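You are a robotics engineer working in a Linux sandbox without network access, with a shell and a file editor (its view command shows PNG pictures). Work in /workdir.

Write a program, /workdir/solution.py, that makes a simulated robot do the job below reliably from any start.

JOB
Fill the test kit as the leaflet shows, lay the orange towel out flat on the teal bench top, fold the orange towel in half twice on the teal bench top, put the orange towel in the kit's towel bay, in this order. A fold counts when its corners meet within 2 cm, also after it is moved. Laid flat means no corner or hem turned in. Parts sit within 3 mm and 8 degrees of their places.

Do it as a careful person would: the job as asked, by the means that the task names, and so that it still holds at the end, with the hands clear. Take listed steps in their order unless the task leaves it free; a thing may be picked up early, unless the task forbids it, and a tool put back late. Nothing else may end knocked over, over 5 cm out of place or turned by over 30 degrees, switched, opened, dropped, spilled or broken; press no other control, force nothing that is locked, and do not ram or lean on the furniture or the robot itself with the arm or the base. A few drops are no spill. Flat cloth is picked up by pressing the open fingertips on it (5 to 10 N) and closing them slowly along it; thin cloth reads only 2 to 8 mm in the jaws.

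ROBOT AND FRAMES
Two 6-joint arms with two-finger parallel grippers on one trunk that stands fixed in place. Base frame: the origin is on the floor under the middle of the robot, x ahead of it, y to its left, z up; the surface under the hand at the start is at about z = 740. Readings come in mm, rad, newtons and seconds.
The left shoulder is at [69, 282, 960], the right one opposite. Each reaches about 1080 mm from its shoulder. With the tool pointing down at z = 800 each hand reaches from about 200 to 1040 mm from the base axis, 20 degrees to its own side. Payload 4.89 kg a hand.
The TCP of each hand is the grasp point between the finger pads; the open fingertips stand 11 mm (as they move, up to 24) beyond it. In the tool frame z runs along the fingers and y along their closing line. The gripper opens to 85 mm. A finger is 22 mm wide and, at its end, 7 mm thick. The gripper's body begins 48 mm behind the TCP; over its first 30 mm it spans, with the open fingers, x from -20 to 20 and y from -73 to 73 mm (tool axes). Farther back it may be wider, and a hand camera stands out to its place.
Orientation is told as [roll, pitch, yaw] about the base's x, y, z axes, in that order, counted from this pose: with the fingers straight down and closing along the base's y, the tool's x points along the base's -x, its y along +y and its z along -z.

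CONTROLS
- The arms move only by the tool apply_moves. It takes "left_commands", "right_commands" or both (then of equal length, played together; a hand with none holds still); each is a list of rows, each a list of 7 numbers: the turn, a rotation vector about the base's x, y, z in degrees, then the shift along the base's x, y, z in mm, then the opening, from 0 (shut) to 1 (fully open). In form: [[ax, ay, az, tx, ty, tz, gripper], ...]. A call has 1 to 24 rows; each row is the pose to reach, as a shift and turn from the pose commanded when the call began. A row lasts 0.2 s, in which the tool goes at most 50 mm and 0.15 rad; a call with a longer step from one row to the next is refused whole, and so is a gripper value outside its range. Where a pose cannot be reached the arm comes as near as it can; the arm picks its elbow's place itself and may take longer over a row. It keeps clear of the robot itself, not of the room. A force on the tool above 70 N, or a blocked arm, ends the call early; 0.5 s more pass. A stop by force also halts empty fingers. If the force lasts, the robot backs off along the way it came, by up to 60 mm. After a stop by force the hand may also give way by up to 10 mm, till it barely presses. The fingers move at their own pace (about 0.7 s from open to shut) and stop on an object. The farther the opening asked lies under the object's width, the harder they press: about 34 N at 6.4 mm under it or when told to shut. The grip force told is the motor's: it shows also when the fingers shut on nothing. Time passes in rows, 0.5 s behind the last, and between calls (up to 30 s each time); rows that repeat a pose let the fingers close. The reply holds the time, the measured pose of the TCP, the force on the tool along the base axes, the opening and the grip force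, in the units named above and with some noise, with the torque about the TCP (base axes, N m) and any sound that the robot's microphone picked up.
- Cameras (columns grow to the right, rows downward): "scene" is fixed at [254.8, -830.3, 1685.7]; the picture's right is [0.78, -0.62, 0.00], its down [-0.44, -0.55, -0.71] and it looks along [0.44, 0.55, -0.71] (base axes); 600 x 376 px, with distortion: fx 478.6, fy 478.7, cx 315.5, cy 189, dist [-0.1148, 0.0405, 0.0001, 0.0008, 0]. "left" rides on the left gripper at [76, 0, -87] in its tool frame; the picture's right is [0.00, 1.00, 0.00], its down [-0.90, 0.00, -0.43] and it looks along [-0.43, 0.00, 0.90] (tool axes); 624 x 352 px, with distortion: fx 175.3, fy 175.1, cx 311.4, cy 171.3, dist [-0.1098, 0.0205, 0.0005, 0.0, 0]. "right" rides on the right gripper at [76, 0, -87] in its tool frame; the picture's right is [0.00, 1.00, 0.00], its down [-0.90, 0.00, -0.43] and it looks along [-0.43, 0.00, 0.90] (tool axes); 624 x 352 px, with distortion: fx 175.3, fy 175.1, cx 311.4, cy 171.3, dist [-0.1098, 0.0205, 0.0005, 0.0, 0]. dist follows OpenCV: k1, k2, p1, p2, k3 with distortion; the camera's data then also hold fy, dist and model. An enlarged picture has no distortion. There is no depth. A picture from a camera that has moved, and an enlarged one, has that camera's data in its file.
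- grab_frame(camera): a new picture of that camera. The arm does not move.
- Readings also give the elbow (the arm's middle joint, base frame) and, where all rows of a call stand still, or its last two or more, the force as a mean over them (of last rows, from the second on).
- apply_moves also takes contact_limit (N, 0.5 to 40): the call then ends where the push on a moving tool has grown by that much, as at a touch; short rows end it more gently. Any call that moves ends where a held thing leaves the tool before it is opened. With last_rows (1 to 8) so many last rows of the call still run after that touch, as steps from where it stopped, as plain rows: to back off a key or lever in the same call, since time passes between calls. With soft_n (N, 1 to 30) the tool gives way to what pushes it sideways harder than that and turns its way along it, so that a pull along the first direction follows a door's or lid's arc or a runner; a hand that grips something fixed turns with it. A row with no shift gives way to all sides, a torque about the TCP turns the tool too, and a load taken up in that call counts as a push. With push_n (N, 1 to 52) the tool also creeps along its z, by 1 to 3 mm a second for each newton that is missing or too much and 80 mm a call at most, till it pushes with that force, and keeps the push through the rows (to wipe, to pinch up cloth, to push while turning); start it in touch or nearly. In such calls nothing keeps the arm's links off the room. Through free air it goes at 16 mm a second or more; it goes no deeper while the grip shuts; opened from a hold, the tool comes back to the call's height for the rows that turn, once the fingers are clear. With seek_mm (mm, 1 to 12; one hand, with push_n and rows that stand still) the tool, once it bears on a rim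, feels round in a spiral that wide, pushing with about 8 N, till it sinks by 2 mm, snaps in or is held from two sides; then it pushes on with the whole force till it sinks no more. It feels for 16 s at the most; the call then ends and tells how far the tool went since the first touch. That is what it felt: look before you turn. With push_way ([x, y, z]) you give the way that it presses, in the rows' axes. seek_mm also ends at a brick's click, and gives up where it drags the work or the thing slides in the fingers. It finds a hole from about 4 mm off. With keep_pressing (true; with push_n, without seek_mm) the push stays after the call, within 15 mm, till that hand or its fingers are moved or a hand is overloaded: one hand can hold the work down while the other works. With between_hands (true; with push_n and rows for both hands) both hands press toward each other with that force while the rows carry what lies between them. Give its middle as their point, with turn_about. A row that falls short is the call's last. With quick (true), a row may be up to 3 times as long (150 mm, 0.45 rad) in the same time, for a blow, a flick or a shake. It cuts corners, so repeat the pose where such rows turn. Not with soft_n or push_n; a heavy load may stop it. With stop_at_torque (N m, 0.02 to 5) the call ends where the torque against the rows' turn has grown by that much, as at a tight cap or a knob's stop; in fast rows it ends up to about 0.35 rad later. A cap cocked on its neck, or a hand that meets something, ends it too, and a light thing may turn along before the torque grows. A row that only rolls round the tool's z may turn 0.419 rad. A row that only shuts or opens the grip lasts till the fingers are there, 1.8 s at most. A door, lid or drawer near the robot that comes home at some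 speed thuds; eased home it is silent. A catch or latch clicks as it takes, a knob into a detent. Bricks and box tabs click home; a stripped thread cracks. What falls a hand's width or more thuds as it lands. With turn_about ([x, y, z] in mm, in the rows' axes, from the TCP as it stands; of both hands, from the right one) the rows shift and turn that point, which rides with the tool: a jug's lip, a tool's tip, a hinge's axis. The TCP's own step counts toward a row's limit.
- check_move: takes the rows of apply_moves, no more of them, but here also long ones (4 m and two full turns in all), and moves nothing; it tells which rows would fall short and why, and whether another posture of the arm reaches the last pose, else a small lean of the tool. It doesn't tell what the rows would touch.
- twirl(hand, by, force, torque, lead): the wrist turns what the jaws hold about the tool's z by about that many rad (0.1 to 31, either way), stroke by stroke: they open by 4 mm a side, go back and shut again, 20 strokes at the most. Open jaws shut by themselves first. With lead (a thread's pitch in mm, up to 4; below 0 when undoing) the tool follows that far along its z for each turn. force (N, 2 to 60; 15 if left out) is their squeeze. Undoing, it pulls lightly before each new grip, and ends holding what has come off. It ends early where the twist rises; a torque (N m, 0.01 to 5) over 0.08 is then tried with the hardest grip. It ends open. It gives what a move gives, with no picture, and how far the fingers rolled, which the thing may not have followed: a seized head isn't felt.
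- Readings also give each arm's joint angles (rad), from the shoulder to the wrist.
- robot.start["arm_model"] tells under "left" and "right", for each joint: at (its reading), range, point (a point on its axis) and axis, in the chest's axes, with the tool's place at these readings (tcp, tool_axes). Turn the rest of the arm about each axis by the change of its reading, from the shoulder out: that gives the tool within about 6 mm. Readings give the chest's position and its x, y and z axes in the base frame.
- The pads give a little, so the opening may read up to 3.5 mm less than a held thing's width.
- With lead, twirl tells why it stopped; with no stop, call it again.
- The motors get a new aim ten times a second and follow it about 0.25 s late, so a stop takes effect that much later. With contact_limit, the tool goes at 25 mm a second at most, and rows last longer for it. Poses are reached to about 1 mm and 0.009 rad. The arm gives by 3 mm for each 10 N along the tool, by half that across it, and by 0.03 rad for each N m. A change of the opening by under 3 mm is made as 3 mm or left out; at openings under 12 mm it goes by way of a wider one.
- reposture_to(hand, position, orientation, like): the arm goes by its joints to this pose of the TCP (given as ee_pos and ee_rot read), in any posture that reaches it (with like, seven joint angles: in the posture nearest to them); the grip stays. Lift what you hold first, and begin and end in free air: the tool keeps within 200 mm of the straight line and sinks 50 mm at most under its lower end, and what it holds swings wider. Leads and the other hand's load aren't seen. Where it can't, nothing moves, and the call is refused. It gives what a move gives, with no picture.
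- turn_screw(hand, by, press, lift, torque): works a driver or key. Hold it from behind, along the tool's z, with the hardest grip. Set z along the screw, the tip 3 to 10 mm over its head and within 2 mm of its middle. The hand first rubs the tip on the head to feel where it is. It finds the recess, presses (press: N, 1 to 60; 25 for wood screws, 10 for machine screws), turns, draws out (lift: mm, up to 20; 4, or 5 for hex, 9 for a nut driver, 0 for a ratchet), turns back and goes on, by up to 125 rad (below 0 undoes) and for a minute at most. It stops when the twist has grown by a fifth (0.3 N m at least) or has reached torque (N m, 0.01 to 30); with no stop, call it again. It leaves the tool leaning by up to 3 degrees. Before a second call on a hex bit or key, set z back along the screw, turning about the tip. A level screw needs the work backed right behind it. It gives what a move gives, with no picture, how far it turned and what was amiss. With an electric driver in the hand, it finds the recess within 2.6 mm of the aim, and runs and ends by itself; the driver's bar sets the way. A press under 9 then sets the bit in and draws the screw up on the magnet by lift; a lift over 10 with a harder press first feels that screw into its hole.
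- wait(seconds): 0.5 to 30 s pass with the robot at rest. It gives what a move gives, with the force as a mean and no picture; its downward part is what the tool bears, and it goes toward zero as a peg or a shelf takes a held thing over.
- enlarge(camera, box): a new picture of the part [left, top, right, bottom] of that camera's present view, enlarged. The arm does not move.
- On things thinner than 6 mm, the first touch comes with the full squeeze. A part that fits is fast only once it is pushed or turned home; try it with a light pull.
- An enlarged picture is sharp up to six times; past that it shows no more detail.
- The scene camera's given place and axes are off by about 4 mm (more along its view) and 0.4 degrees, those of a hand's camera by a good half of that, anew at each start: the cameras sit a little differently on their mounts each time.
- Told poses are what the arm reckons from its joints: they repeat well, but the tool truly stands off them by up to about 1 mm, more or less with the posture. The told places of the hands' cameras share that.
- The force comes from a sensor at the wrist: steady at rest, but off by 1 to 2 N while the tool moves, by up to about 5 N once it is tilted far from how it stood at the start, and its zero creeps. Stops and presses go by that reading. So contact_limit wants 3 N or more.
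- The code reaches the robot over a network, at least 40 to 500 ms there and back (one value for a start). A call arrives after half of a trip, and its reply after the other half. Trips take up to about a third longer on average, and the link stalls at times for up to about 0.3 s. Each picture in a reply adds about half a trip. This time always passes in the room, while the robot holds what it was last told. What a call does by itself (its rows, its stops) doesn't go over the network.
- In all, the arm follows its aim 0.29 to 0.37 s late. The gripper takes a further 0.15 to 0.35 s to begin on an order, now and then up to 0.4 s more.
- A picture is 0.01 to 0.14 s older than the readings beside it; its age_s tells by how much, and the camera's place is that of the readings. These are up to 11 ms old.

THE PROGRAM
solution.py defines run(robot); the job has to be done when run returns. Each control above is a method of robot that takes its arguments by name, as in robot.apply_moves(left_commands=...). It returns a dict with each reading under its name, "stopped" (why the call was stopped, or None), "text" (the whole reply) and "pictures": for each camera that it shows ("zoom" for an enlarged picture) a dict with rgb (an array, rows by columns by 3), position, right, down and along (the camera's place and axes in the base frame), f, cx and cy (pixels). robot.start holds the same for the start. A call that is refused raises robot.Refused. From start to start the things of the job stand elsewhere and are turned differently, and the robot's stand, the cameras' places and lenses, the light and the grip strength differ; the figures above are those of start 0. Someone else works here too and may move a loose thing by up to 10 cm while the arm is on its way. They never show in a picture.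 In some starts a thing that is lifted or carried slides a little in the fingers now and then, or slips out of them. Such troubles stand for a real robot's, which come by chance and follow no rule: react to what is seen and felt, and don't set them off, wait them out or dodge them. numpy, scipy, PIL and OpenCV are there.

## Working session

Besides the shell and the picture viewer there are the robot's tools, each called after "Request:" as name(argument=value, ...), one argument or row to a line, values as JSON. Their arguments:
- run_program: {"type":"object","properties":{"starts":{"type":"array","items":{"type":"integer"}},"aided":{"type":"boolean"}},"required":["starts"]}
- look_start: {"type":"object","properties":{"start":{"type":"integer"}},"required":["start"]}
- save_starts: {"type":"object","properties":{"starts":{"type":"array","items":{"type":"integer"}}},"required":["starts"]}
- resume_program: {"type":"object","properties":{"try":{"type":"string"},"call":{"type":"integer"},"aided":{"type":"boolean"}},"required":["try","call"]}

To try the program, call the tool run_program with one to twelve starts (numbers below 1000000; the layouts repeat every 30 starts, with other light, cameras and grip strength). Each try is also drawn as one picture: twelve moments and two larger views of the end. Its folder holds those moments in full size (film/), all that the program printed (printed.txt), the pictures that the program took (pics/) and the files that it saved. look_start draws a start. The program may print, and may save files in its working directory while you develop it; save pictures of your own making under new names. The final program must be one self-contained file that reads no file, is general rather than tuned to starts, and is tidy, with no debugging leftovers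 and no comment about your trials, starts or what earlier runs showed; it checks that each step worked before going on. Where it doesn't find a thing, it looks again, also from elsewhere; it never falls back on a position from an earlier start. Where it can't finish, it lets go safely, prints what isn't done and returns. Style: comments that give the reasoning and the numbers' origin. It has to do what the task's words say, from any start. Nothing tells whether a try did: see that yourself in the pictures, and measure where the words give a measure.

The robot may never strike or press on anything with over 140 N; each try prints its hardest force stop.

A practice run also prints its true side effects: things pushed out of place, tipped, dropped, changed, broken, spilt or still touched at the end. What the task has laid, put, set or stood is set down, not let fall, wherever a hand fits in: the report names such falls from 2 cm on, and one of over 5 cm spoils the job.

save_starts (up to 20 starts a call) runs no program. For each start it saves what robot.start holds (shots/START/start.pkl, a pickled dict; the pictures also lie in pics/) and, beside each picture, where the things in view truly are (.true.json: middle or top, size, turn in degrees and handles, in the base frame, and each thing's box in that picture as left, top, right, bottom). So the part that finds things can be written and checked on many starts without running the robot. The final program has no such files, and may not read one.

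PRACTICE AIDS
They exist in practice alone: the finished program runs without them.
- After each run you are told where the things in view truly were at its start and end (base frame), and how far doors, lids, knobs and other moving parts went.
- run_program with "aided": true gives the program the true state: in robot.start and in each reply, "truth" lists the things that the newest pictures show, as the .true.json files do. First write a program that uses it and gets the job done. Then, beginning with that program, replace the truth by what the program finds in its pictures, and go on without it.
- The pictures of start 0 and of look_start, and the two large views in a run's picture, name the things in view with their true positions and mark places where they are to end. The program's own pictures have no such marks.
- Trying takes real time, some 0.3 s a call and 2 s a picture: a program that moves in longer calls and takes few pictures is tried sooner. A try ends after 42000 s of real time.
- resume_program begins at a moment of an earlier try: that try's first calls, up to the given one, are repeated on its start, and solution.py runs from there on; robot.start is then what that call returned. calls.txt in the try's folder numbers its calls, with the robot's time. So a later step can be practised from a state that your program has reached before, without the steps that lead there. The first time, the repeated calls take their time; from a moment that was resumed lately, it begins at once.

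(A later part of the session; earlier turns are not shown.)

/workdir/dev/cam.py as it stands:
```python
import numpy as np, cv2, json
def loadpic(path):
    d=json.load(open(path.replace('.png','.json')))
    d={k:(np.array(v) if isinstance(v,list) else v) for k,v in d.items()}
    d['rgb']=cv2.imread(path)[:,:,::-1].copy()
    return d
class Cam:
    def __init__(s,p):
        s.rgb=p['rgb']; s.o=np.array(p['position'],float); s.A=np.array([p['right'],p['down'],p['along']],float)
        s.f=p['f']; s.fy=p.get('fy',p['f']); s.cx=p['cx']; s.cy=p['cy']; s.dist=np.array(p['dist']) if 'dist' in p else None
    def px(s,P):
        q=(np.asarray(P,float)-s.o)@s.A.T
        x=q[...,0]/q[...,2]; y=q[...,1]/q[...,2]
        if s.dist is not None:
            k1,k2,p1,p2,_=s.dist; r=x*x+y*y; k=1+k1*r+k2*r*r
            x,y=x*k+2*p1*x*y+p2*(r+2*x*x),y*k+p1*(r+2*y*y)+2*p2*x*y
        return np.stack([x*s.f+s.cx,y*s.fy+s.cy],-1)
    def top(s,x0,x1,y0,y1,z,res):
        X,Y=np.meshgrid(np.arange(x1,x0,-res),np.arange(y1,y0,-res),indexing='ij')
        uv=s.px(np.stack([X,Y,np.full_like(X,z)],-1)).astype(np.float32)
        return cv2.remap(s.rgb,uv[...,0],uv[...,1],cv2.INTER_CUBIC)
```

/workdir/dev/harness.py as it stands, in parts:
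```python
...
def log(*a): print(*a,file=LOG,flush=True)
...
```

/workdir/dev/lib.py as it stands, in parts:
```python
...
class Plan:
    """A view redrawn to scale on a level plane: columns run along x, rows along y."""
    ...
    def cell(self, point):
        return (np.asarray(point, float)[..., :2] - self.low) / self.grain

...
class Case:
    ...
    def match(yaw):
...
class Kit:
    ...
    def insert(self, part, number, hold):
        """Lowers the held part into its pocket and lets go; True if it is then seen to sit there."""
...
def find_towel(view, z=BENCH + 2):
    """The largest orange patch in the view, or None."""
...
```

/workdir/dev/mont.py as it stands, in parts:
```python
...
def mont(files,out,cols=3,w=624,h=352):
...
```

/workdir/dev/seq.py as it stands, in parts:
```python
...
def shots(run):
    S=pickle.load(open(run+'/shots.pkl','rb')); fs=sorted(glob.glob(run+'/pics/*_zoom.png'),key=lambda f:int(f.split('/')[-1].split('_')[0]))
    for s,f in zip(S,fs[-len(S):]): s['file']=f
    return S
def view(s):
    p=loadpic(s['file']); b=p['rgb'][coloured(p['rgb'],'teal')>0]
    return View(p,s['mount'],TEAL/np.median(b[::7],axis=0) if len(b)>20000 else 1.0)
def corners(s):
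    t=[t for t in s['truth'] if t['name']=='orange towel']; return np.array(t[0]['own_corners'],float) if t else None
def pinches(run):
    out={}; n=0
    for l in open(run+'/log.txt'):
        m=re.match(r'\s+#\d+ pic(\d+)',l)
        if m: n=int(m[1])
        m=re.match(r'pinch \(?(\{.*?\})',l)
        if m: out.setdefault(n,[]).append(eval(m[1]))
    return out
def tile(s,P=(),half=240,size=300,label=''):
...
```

```bash
cd /workdir && cat > dev/t52.py <<'E'
import sys; sys.path.insert(0,'/workdir/dev')
from seq import *
n=int(sys.argv[1]); ims=[]
for run in sys.argv[2:]:
    run='runs/'+run; S=shots(run); P=pinches(run); row=[]
    idx=[i for i,s in enumerate(S) if s['tag']=='observe']
    for i,j in list(zip(idx,idx[1:]+[len(S)]))[:n]:
        row.append(tile(S[i],sum([P.get(k,[]) for k in range(i,j)],[]),half=215,label=run.split('start')[-1]+f' p{i}'))
    while len(row)%n: row.append(np.zeros((300,300,3),np.uint8))
    ims+=row
mont(ims,'/workdir/out/a.png',n,300,300)
E
python3 dev/t52.py 6 035_start216 035_start221 035_start213 031_start62
```

```text
(no output)
```

View /workdir/out/a.png

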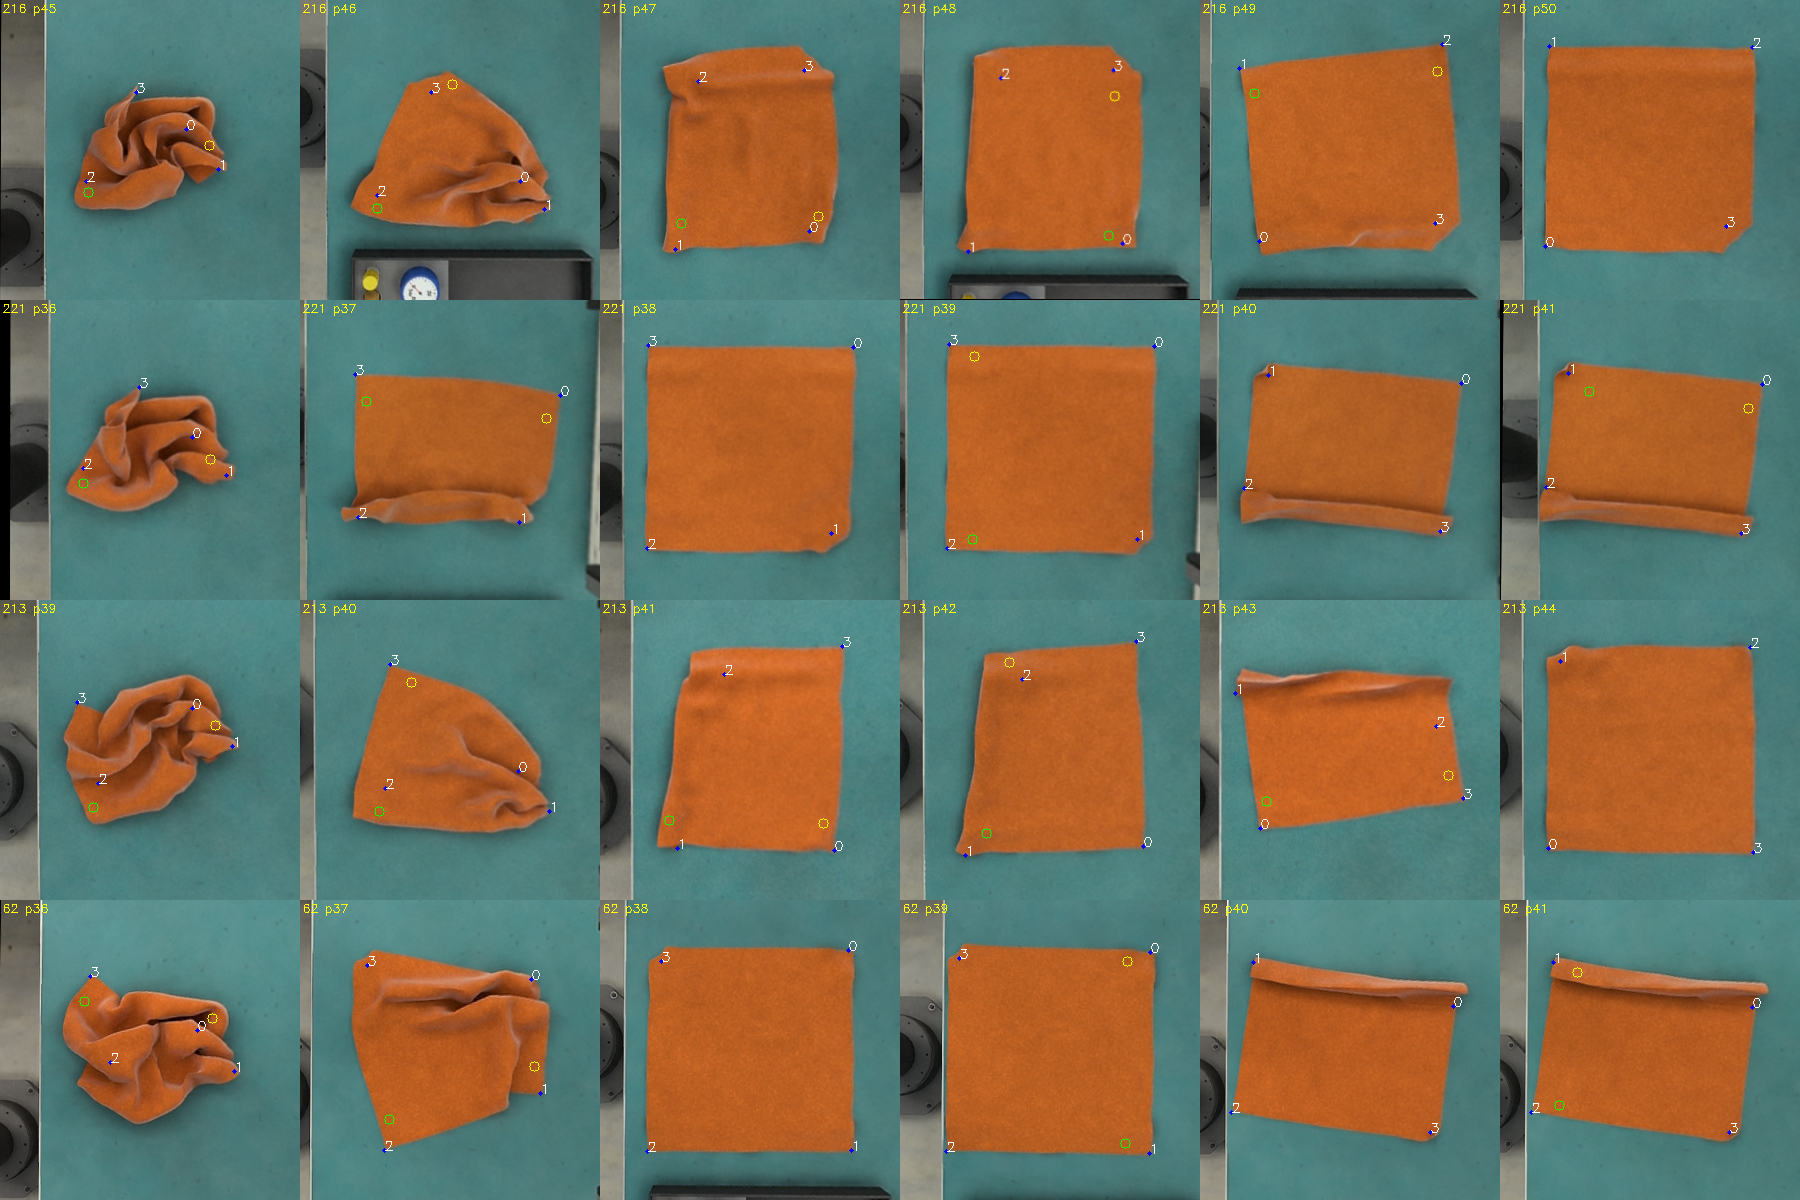

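```bash
cd /workdir && cat > dev/t53.py <<'E'
"""contrast-enhanced pictures just before each first fold"""
import sys; sys.path.insert(0,'/workdir/dev')
from seq import *
ims=[]
for a in sys.argv[2:]:
    run,*ps=a.split(':'); run='runs/'+run; S=shots(run); n=0; idx=[]
    for l in open(run+'/log.txt'):
        m=re.match(r'\s+#\d+ pic(\d+)',l)
        if m: n=int(m[1])
        if re.match(r'first_fold \(',l): idx.append(n)
    for i in (map(int,ps[0].split(',')) if ps else idx):
        v=view(S[i]); sh=find_towel(v); c=sh.middle; pl=Plan(v,c-170,c+170,742,1.0)
        g=cv2.GaussianBlur(pl.rgb.sum(-1).astype(np.float32),(0,0),1.5); m=np.median(g[100:240,100:240])
        im=cv2.cvtColor(np.clip(128+(g/m-1)*600,0,255).astype(np.uint8)[::-1].copy(),cv2.COLOR_GRAY2BGR)
        for k,p in enumerate(corners(S[i])): cv2.putText(im,f'{k}z{p[2]-741:.0f}',(int(np.clip(pl.cell(p)[0]-10,0,300)),int(np.clip(340-pl.cell(p)[1],12,335))),0,0.45,(0,0,255),1)
        cv2.putText(im,run.split('start')[-1]+f' p{i}',(120,12),0,0.45,(0,255,255),1); ims.append(im)
mont(ims,'/workdir/out/a.png',int(sys.argv[1]),340,340)
E
python3 dev/t53.py 5 035_start212 035_start218 035_start220 035_start216 035_start214 035_start223
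```

```text
(no output)
```

View /workdir/out/a.png

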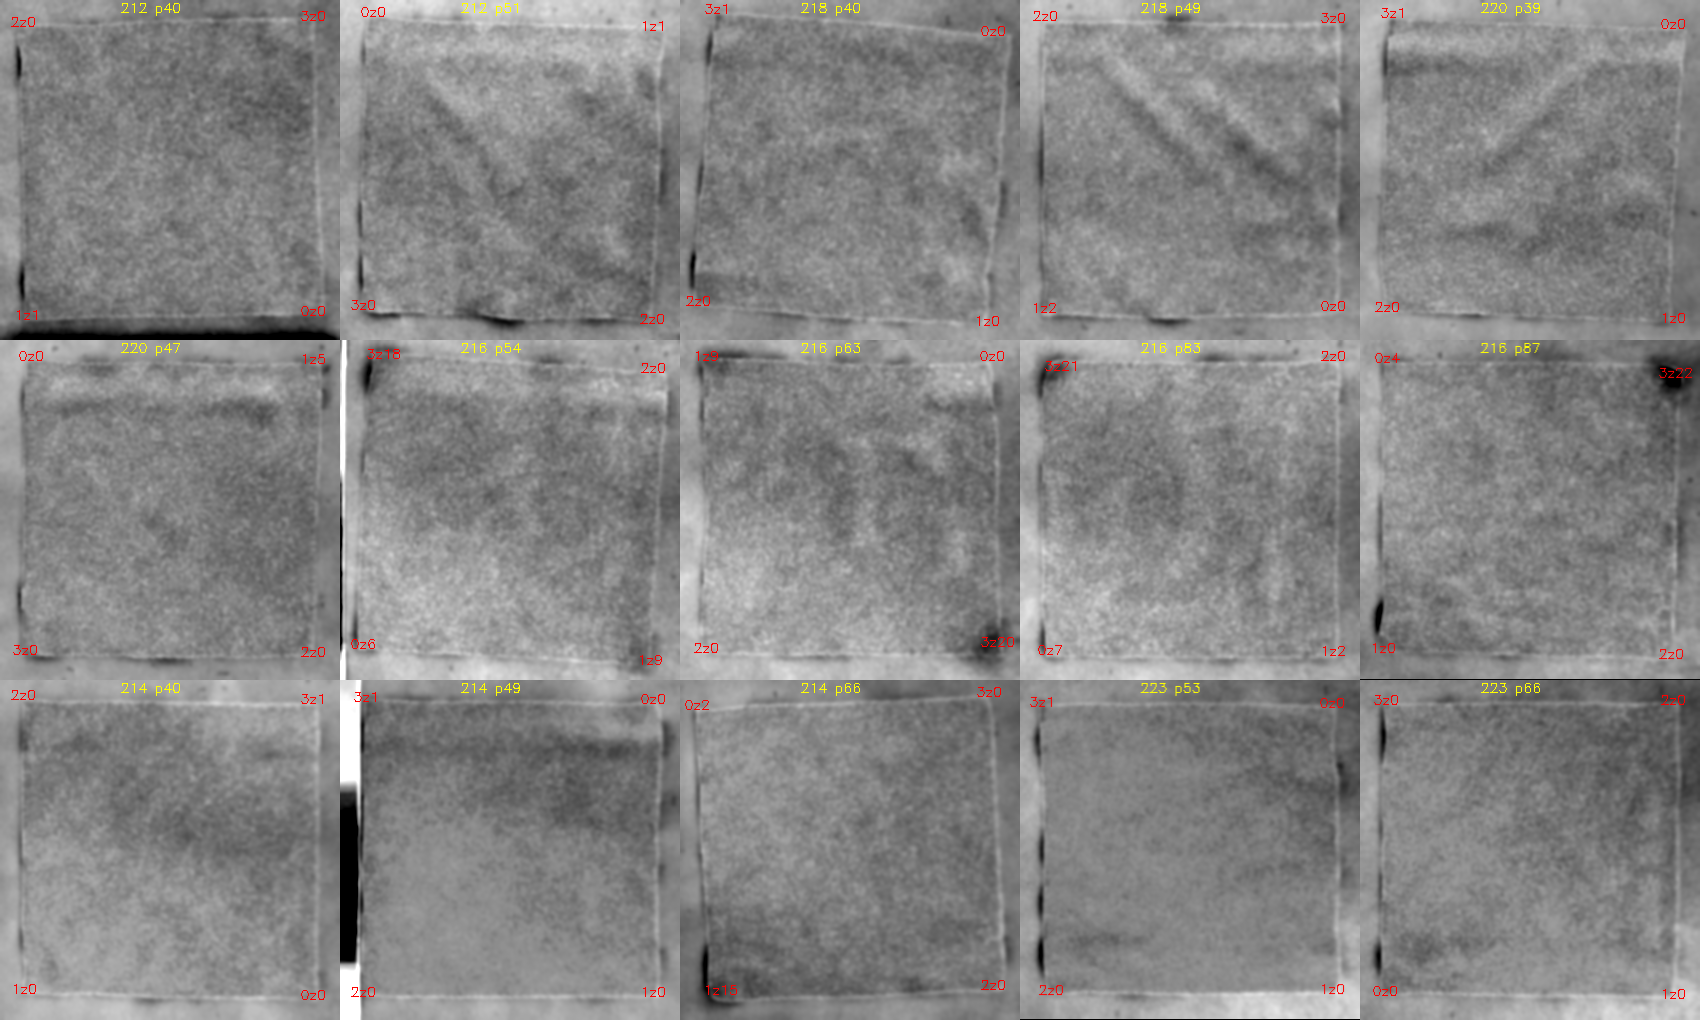

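```bash
cd /workdir && grep -n "pic[0-9]* .*\[\[" runs/036_start205/log.txt | head -12 | cut -c1-200; grep -n "wipe_corner" -A12 runs/036_start205/log.txt | head -30 | cut -c1-220; cat > dev/t54.py <<'E'
import sys,re,numpy as np
run,k=sys.argv[1],int(sys.argv[2])
L=open(f'runs/{run}/log.txt').read().split('\n'); t=0; ev=[]
for l in L:
    m=re.match(r'\s+#\d+ t([\d.]+)',l)
    if m: t=float(m[1])
    m=re.match(r'(spread|drag|wipe_corner|first_fold|slide|second_fold|stow) (?!->)',l)
    if m: ev.append(m[1][:4])
    m=re.match(r'\s+#\d+ pic(\d+) \w+ (\[\[.*\]\])',l)
    if m and ev:
        C=np.array(eval(m[2])); print(f't{t:.0f}',*ev,'z',C[k,2]-741,[int(np.linalg.norm(C[k,:2]-C[(k+j)%4,:2])) for j in (1,-1)],end=' | '); ev=[]
print()
E
python3 dev/t54.py 031_start62 3; python3 dev/t54.py 031_start122 1; python3 dev/t54.py 035_start213 1;  python3 dev/t54.py 035_start215 1; python3 dev/t54.py 035_start215 3; python3 dev/t54.py 035_start219 1; python3 dev/t54.py 035_start219 3
```

```text
4:  #3 pic0 right [[507, 299, 743], [475, 335, 765], [505, 304, 741], [511, 304, 743]] open 0.27 top 765.0
8:  #5 pic1 left [[507, 299, 743], [475, 335, 765], [505, 304, 741], [511, 304, 743]] open 0.27 top 765.0
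10:  #7 pic2 left [[507, 299, 743], [475, 335, 765], [505, 304, 741], [511, 304, 743]] open 0.27 top 765.0
12:  #9 pic3 left [[507, 299, 743], [475, 335, 765], [505, 304, 741], [511, 304, 743]] open 0.27 top 765.0
14:  #11 pic4 left [[507, 299, 743], [475, 335, 765], [505, 304, 741], [511, 304, 743]] open 0.27 top 765.0
19:  #13 pic5 right [[507, 299, 743], [475, 335, 765], [505, 304, 741], [511, 304, 743]] open 0.27 top 765.0
28:  #19 pic6 left [[507, 299, 743], [497, 314, 767], [505, 304, 741], [511, 304, 743]] open 0.27 top 767.0
34:  #21 pic7 right [[507, 299, 743], [497, 314, 767], [505, 304, 741], [511, 304, 743]] open 0.27 top 767.0
47:  #29 pic8 left [[371, 609, 734], [381, 597, 767], [373, 600, 727], [367, 604, 735]] open 0.27 top 767.0
67:  #42 pic9 right [[503, -267, 747], [515, -286, 773], [507, -273, 745], [502, -270, 746]] open 0.27 top 773.0
71:  #44 pic10 right [[503, -267, 747], [515, -286, 773], [507, -273, 745], [502, -270, 746]] open 0.27 top 773.0
76:  #46 pic11 left [[503, -267, 747], [515, -286, 773], [507, -273, 745], [502, -270, 746]] open 0.27 top 773.0
21:wipe_corner ('Q', [154.0, 145.0, 146.0, 147.0], [3.1, 4.6, 0.3, 2.6], 1.7) 1 {'fold': 27, 'height': 14}
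22-  #14 t580.2 r3622 n15 L[465.8, 348.4, 853.3] F[-0.7, 0.3, 0.1] w0.0 R[449.1, -329.9, 1049.2] F[0.2, -0.4, -0.6] w85.2  
23-  #15 t581.4 r3628 n2 L[465.5, 348.2, 778.4] F[-0.2, -0.1, 0.3] w0.0  
24-  #16 t583.5 r3651 n7 push_n=6 L[493.5, 318.9, 764.8] F[-0.8, 0.3, 0.1] w82.8  
25-  #17 t584.9 r3654 n3 L[493.4, 318.7, 839.1] F[-0.4, -0.1, -0.2] w82.8  
26-observe 
27-  #18 t587.5 r3660 n9 L[455.0, 378.0, 1080.6] F[-0.2, -0.1, -0.1] w82.8 R[449.5, -329.6, 1049.4] F[0.1, -0.7, -0.2] w85.2  
28-  #19 pic6 left [[507, 299, 743], [497, 314, 767], [505, 304, 741], [511, 304, 743]] open 0.27 top 767.0
29-observe -> ('S', 0.254, [437.4, 375.8], ('Q', [154.0, 148.0, 149.0, 150.0], [2.6, 4.9, 1.8, 2.6], 1.7))
30-tidy_stack -> ('Q', [154.0, 148.0, 149.0, 150.0], [2.6, 4.9, 1.8, 2.6], 1.7)
31-stow ('Q', [154.0, 148.0, 149.0, 150.0], [2.6, 4.9, 1.8, 2.6], 1.7) 
32-locate_case 
33-  #20 t589.4 r3665 n3 R[525.8, -341.2, 1000.0] F[-1.1, -0.2, -0.5] w85.2  
--
161:wipe_corner ('Q', [292.0, 291.0, 290.0, 286.0], [4.2, 2.1, 4.6, 6.9], 4.4) 3 
162-  #103 t825.4 r5958 n16 L[365.3, 34.5, 853.6] F[0.0, 0.4, -0.4] w0.0 R[449.7, -414.8, 1050.7] F[0.9, -0.3, 0.8] w85.2  
163-  #104 t826.6 r5962 n2 L[365.4, 34.5, 769.3] F[0.0, -0.2, -0.1] w0.0  
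164-  #105 t828.8 r5977 n7 push_n=6 L[348.2, 16.8, 762.4] F[0.7, 0.7, 2.4] w50.5  
165-  #106 t830.3 r5986 n4 L[347.8, 17.0, 838.6] F[0.3, 0.2, -0.6] w50.5  
166-observe 
167-  #107 t834.2 r5994 n15 L[449.8, 482.6, 1049.6] F[0.5, 0.2, -0.4] w85.2 R[500.4, 152.2, 1080.3] F[-0.1, -1.4, 0.1] w85.2  
168-  #108 pic20 right [[317, 276, 745], [321, -12, 759], [612, -16, 743], [610, 274, 743]] open 1.0 top 759.0
169-observe -> ('S', 0.941, [465.1, 131.0], ('Q', [291.0, 289.0, 288.0, 292.0], [2.6, 4.6, 0.7, 3.1], 4.2))
170-lay_flat -> ('Q', [291.0, 289.0, 288.0, 292.0], [2.6, 4.6, 0.7, 3.1], 4.2)
171-first_fold ('Q', [291.0, 289.0, 288.0, 292.0], [2.6, 4.6, 0.7, 3.1], 4.2) 
172-pinch ({'left': [464.5, 259.4], 'right': [465.8, 1.9]}, 0, {'left': 0.0, 'right': 0.0}, {'left': 50.0, 'right': 50.0}) 
173-  #109 t838.4 r6009 n14 L[464.5, 259.6, 852.9] F[0.3, 0.2, -0.1] w50.5 R[465.9, 1.9, 855.0] F[0.3, -1.2, -0.6] w50.5  
t309 spre z 0 [236, 267] | t348 spre z 0 [268, 273] | t361 wipe z 0 [273, 277] | t395 spre z 13 [183, 285] | t432 spre z 13 [142, 282] | t466 spre z 10 [292, 286] | t503 spre z 10 [276, 291] | t515 wipe z 10 [279, 291] | t527 wipe z 10 [279, 291] | t576 spre z 9 [293, 292] | t607 firs z 13 [5, 292] | t645 spre z 8 [280, 287] | t658 wipe z 8 [283, 292] | t695 firs z 10 [290, 10] | t714 seco slid z 10 [286, 10] | t745 stow z 5 [7, 4] | t767 slid z 3 [7, 1] | 
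t316 spre z 8 [178, 79] | t376 spre z 0 [152, 127] | t412 spre z 0 [100, 170] | t450 spre z 0 [257, 187] | t490 spre z 0 [248, 219] | t534 spre z 0 [246, 218] | t573 spre z 0 [258, 259] | t586 wipe z 0 [259, 261] | t625 spre z 23 [278, 190] | t637 wipe z 21 [285, 196] | t674 spre z 11 [291, 284] | t688 wipe z 11 [291, 284] | t703 wipe z 11 [291, 284] | t736 spre z 1 [295, 291] | t748 wipe z 1 [295, 291] | t760 wipe z 1 [295, 292] | t790 firs z 4 [295, 5] | t807 seco slid z 5 [289, 5] | t837 stow z 1 [3, 4] | t857 slid z -4 [4, 8] | 
t250 spre z 1 [238, 72] | t283 spre z 0 [259, 225] | t323 spre z 0 [264, 255] | t360 spre z 1 [292, 196] | t391 spre z 0 [272, 267] | t410 wipe wipe z 0 [273, 275] | t446 spre z 16 [177, 279] | t457 wipe z 15 [188, 291] | t486 spre z 14 [288, 287] | t498 wipe z 14 [292, 287] | t526 firs z 15 [294, 6] | t541 seco slid z 16 [289, 6] | t568 stow z 3 [6, 5] | t587 slid z -4 [5, 4] | t658 drag z 6 [8, 1] | t684 drag z 0 [27, 23] | t712 drag z 0 [154, 29] | t746 spre z 3 [155, 91] | t777 spre z 4 [287, 268] | t808 spre z 6 [293, 292] | t833 firs z 7 [7, 294] | t848 seco slid z 1 [8, 295] | t876 stow z 4 [5, 5] | t895 slid z -10 [5, 6] | 
t265 spre z 16 [243, 153] | t301 spre z 0 [287, 246] | t313 wipe z 0 [286, 286] | t352 spre z 2 [252, 178] | t391 spre z 0 [290, 288] | t412 wipe wipe z 0 [293, 290] | t450 firs z 1 [4, 295] | t471 seco slid z -6 [4, 293] | t502 stow z 3 [3, 3] | t524 slid z -8 [4, 2] | t601 drag z 0 [144, 45] | t643 spre z 0 [136, 136] | t685 spre z 2 [237, 223] | t725 spre z 0 [272, 268] | t738 wipe z 0 [277, 273] | t774 spre z 18 [282, 178] | t787 wipe z 18 [282, 180] | t826 spre z 17 [283, 281] | t847 wipe wipe z 16 [288, 291] | t884 firs z 0 [4, 298] | t904 seco slid z 0 [3, 292] | t936 stow z 0 [2, 8] | t957 slid z -17 [11, 16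] | 
t265 spre z 0 [233, 186] | t301 spre z 1 [243, 294] | t313 wipe z 1 [256, 292] | t352 spre z 0 [295, 189] | t391 spre z 0 [292, 290] | t412 wipe wipe z 0 [291, 294] | t450 firs z 0 [4, 296] | t471 seco slid z 0 [3, 295] | t502 stow z 0 [2, 3] | t524 slid z -14 [4, 4] | t601 drag z 0 [148, 193] | t643 spre z 0 [277, 206] | t685 spre z 1 [238, 295] | t725 spre z 2 [287, 292] | t738 wipe z 1 [291, 292] | t774 spre z 3 [287, 194] | t787 wipe z 3 [288, 193] | t826 spre z 0 [291, 289] | t847 wipe wipe z 0 [293, 292] | t884 firs z 1 [6, 295] | t904 seco slid z -8 [3, 293] | t936 stow z 4 [1, 7] | t957 slid z -4 [1, 8] | 
t252 spre z 0 [280, 136] | t284 spre z 2 [293, 286] | t296 wipe z 2 [293, 290] | t323 firs z 3 [10, 293] | t340 seco slid z 3 [10, 291] | t367 stow z 3 [6, 11] | t387 slid z 1 [5, 9] | t458 drag z 0 [37, 186] | t497 spre z 0 [161, 214] | t535 spre z 0 [272, 272] | t547 wipe z 0 [277, 275] | t580 spre z 14 [203, 286] | t592 wipe z 10 [212, 292] | t628 spre z 10 [289, 285] | t659 spre z 11 [289, 291] | t690 firs z 0 [278, 27] | t724 spre z 14 [283, 281] | t745 wipe wipe z 14 [286, 284] | t777 firs z 0 [33, 276] | t794 seco slid z -16 [22, 279] | t822 stow z 19 [23, 17] | t842 slid z 19 [22, 15] | t917 drag z 19 [18, 126] | t962 spre z 26 [29, 213] | t1006 spre z 14 [281, 263] | t1041 spre z 14 [281, 285] | t1052 wipe z 14 [280, 284] | t1084 spre z 12 [181, 272] | t1095 wipe z 12 [181, 272] | t1126 spre z 0 [288, 290] | t1145 wipe wipe z 0 [286, 295] | t1173 firs z 6 [293, 7] | t1190 seco slid z -7 [292, 8] | t1218 stow z 5 [8, 12] | t1238 slid z -2 [2, 7] | 
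t252 spre z 0 [293, 191] | t284 spre z 1 [293, 296] | t296 wipe z 1 [293, 296] | t323 firs z 0 [3, 296] | t340 seco slid z -15 [7, 290] | t367 stow z 9 [11, 5] | t387 slid z 9 [9, 5] | t458 drag z 3 [144, 213] | t497 spre z 0 [293, 295] | t535 spre z 0 [288, 290] | t547 wipe z 0 [288, 296] | t580 spre z 2 [212, 272] | t592 wipe z 2 [212, 272] | t628 spre z 14 [218, 289] | t659 spre z 10 [291, 292] | t690 firs z 11 [292, 8] | t724 spre z 6 [289, 290] | t745 wipe wipe z 6 [289, 295] | t777 firs z 9 [5, 295] | t794 seco slid z 9 [5, 294] | t822 stow z 3 [3, 8] | t842 slid z 1 [3, 7] | t917 drag z 3 [126, 10] | t962 spre z 0 [187, 152] | t1006 spre z 0 [202, 266] | t1041 spre z 0 [250, 247] | t1052 wipe z 0 [252, 253] | t1084 spre z 0 [201, 289] | t1095 wipe z 0 [209, 294] | t1126 spre z 0 [285, 290] | t1145 wipe wipe z 0 [293, 288] | t1173 firs z 0 [291, 4] | t1190 seco slid z 0 [292, 4] | t1218 stow z 0 [6, 4] | t1238 slid z -14 [6, 3] | 
```

```bash
cd /workdir
cat > dev/t55.py <<'E'
"""2D elastoplastic chain along the corner's diagonal; x outward from the flat tip's place"""
import numpy as np
from scipy.optimize import minimize
S=13.26; N=14; Y=np.radians(56)
def solve(phi,rest,K,clamp=None,g=2):
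    # phi[i]: slope of segment i (from node i+1 to node i, toward the tip); node N is fixed on the bench
    n=np.arange(N+1); m=np.maximum(2*n*S*S,S*S/3); k=K*2*S*n[1:N]
    def f(p):
        x=-N*S+np.cumsum((S*np.cos(p))[::-1])[::-1]; z=np.cumsum((S*np.sin(p))[::-1])[::-1]
        th=p[:-1]-p[1:]-rest; a=np.abs(th); el=np.minimum(a,Y)
        E=(k*(el*el/2+Y*(a-el)+0.01*(a-el)**2)).sum()+(m[:N]*z).sum()+2e4*(np.minimum(z,0)**2).sum()
        M=k*np.sign(th)*(el+0.02*(a-el)); G=np.zeros(N); G[:-1]+=M; G[1:]-=M
        fz=m[:N]+4e4*np.minimum(z,0); fx=np.zeros(N)
        if clamp is not None:
            cx,cz,psi=clamp; E+=1e4*((x[g]-cx)**2+(z[g]-cz)**2)+5e6*((p[:g]-psi)**2).sum()
            fx[g]+=2e4*(x[g]-cx); fz[g]+=2e4*(z[g]-cz); G[:g]+=1e7*(p[:g]-psi)
        G+=S*np.cos(p)*np.cumsum(fz)-S*np.sin(p)*np.cumsum(fx)
        return E/1e5,G/1e5
    p=minimize(f,phi,jac=True,method='L-BFGS-B',options=dict(maxiter=600)).x
    th=p[:-1]-p[1:]; return p,np.clip(rest,th-Y,th+Y)
def trial(rest0,g,a,h,lean=0,K=1500,err=0):
    rest=np.zeros(N-1); rest[:len(rest0)]=np.radians(rest0); p=np.zeros(N); p[:g]=np.pi/2; x0=-g*S
    up=np.pi/2-np.radians(lean)
    path=[(0,0,np.pi/2),(a*.3,h*.75,np.pi/2),(a,h,up),(a*.3,h*.75,np.pi/2),(0,0,np.pi/2)]
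    for A,B in zip(path,path[1:]):
        for t in np.linspace(0,1,6)[1:]:
            q=np.array(A)*(1-t)+np.array(B)*t; p,rest=solve(p,rest,K,(x0-q[0],q[1],q[2]),g)
        if B is path[2]: peak=np.degrees(rest[:6]).round()
    p,rest=solve(p,rest,K)
    return peak,np.degrees(rest[:6]).round(),round(S*np.sin(p).sum(),1)
if __name__=='__main__':
    for g,r0 in ((2,[0,55]),(1,[55,0])):
        for a,h,lean in ((40,45,0),(55,40,0),(55,55,0),(70,45,0),(70,60,0),(90,50,0),(90,70,0),(40,50,30),(55,60,30)):
            print(g,a,h,lean,*trial(r0,g,a,h,lean))
E
python3 dev/t55.py
```

```text
2 40 45 0 [ 0. 49.  0.  0.  0.  0.] [ 0. 49.  0.  0.  0.  0.] 18.7
2 55 40 0 [ 0. 15.  0.  0.  0.  0.] [ 0. 32.  0.  0.  0.  0.] 12.2
2 55 55 0 [ 0. 44.  0.  0.  0.  0.] [ 0. 44.  0.  0.  0.  0.] 17.0
2 70 45 0 [0. 9. 0. 0. 0. 0.] [ 0. 32.  0.  0.  0.  0.] 12.2
2 70 60 0 [ 0. 35.  0.  0.  0.  0.] [ 0. 35.  0.  0.  0.  0.] 13.5
2 90 50 0 [0. 3. 6. 0. 0. 0.] [ 0. 31.  9.  0.  0.  0.] 12.1
2 90 70 0 [ 0. 35.  0.  0.  0.  0.] [ 0. 35.  0.  0.  0.  0.] 13.4
2 40 50 30 [ 0. 27.  0.  0.  0.  0.] [ 0. 32.  0.  0.  0.  0.] 12.2
2 55 60 30 [ 0. 21.  0.  0.  0.  0.] [ 0. 32.  0.  0.  0.  0.] 12.2
1 40 45 0 [42.  0.  0.  0.  0.  0.] [42.  0.  0.  0.  0.  0.] 8.8
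1 55 40 0 [10.  0.  0.  0.  0.  0.] [33.  0.  0.  0.  0.  0.] 7.0
1 55 55 0 [37.  0.  0.  0.  0.  0.] [37.  0.  0.  0.  0.  0.] 7.9
1 70 45 0 [3. 1. 0. 0. 0. 0.] [33.  3.  0.  0.  0.  0.] 7.0
1 70 60 0 [28.  0.  0.  0.  0.  0.] [33.  0.  0.  0.  0.  0.] 7.0
1 90 50 0 [-5.  9.  0.  0.  0.  0.] [32. 10.  0.  0.  0.  0.] 9.4
1 90 70 0 [27.  0.  0.  0.  0.  0.] [33.  0.  0.  0.  0.  0.] 7.0
1 40 50 30 [22.  0.  0.  0.  0.  0.] [33.  0.  0.  0.  0.  0.] 7.0
1 55 60 30 [15.  0.  0.  0.  0.  0.] [33.  0.  0.  0.  0.  0.] 7.0
```

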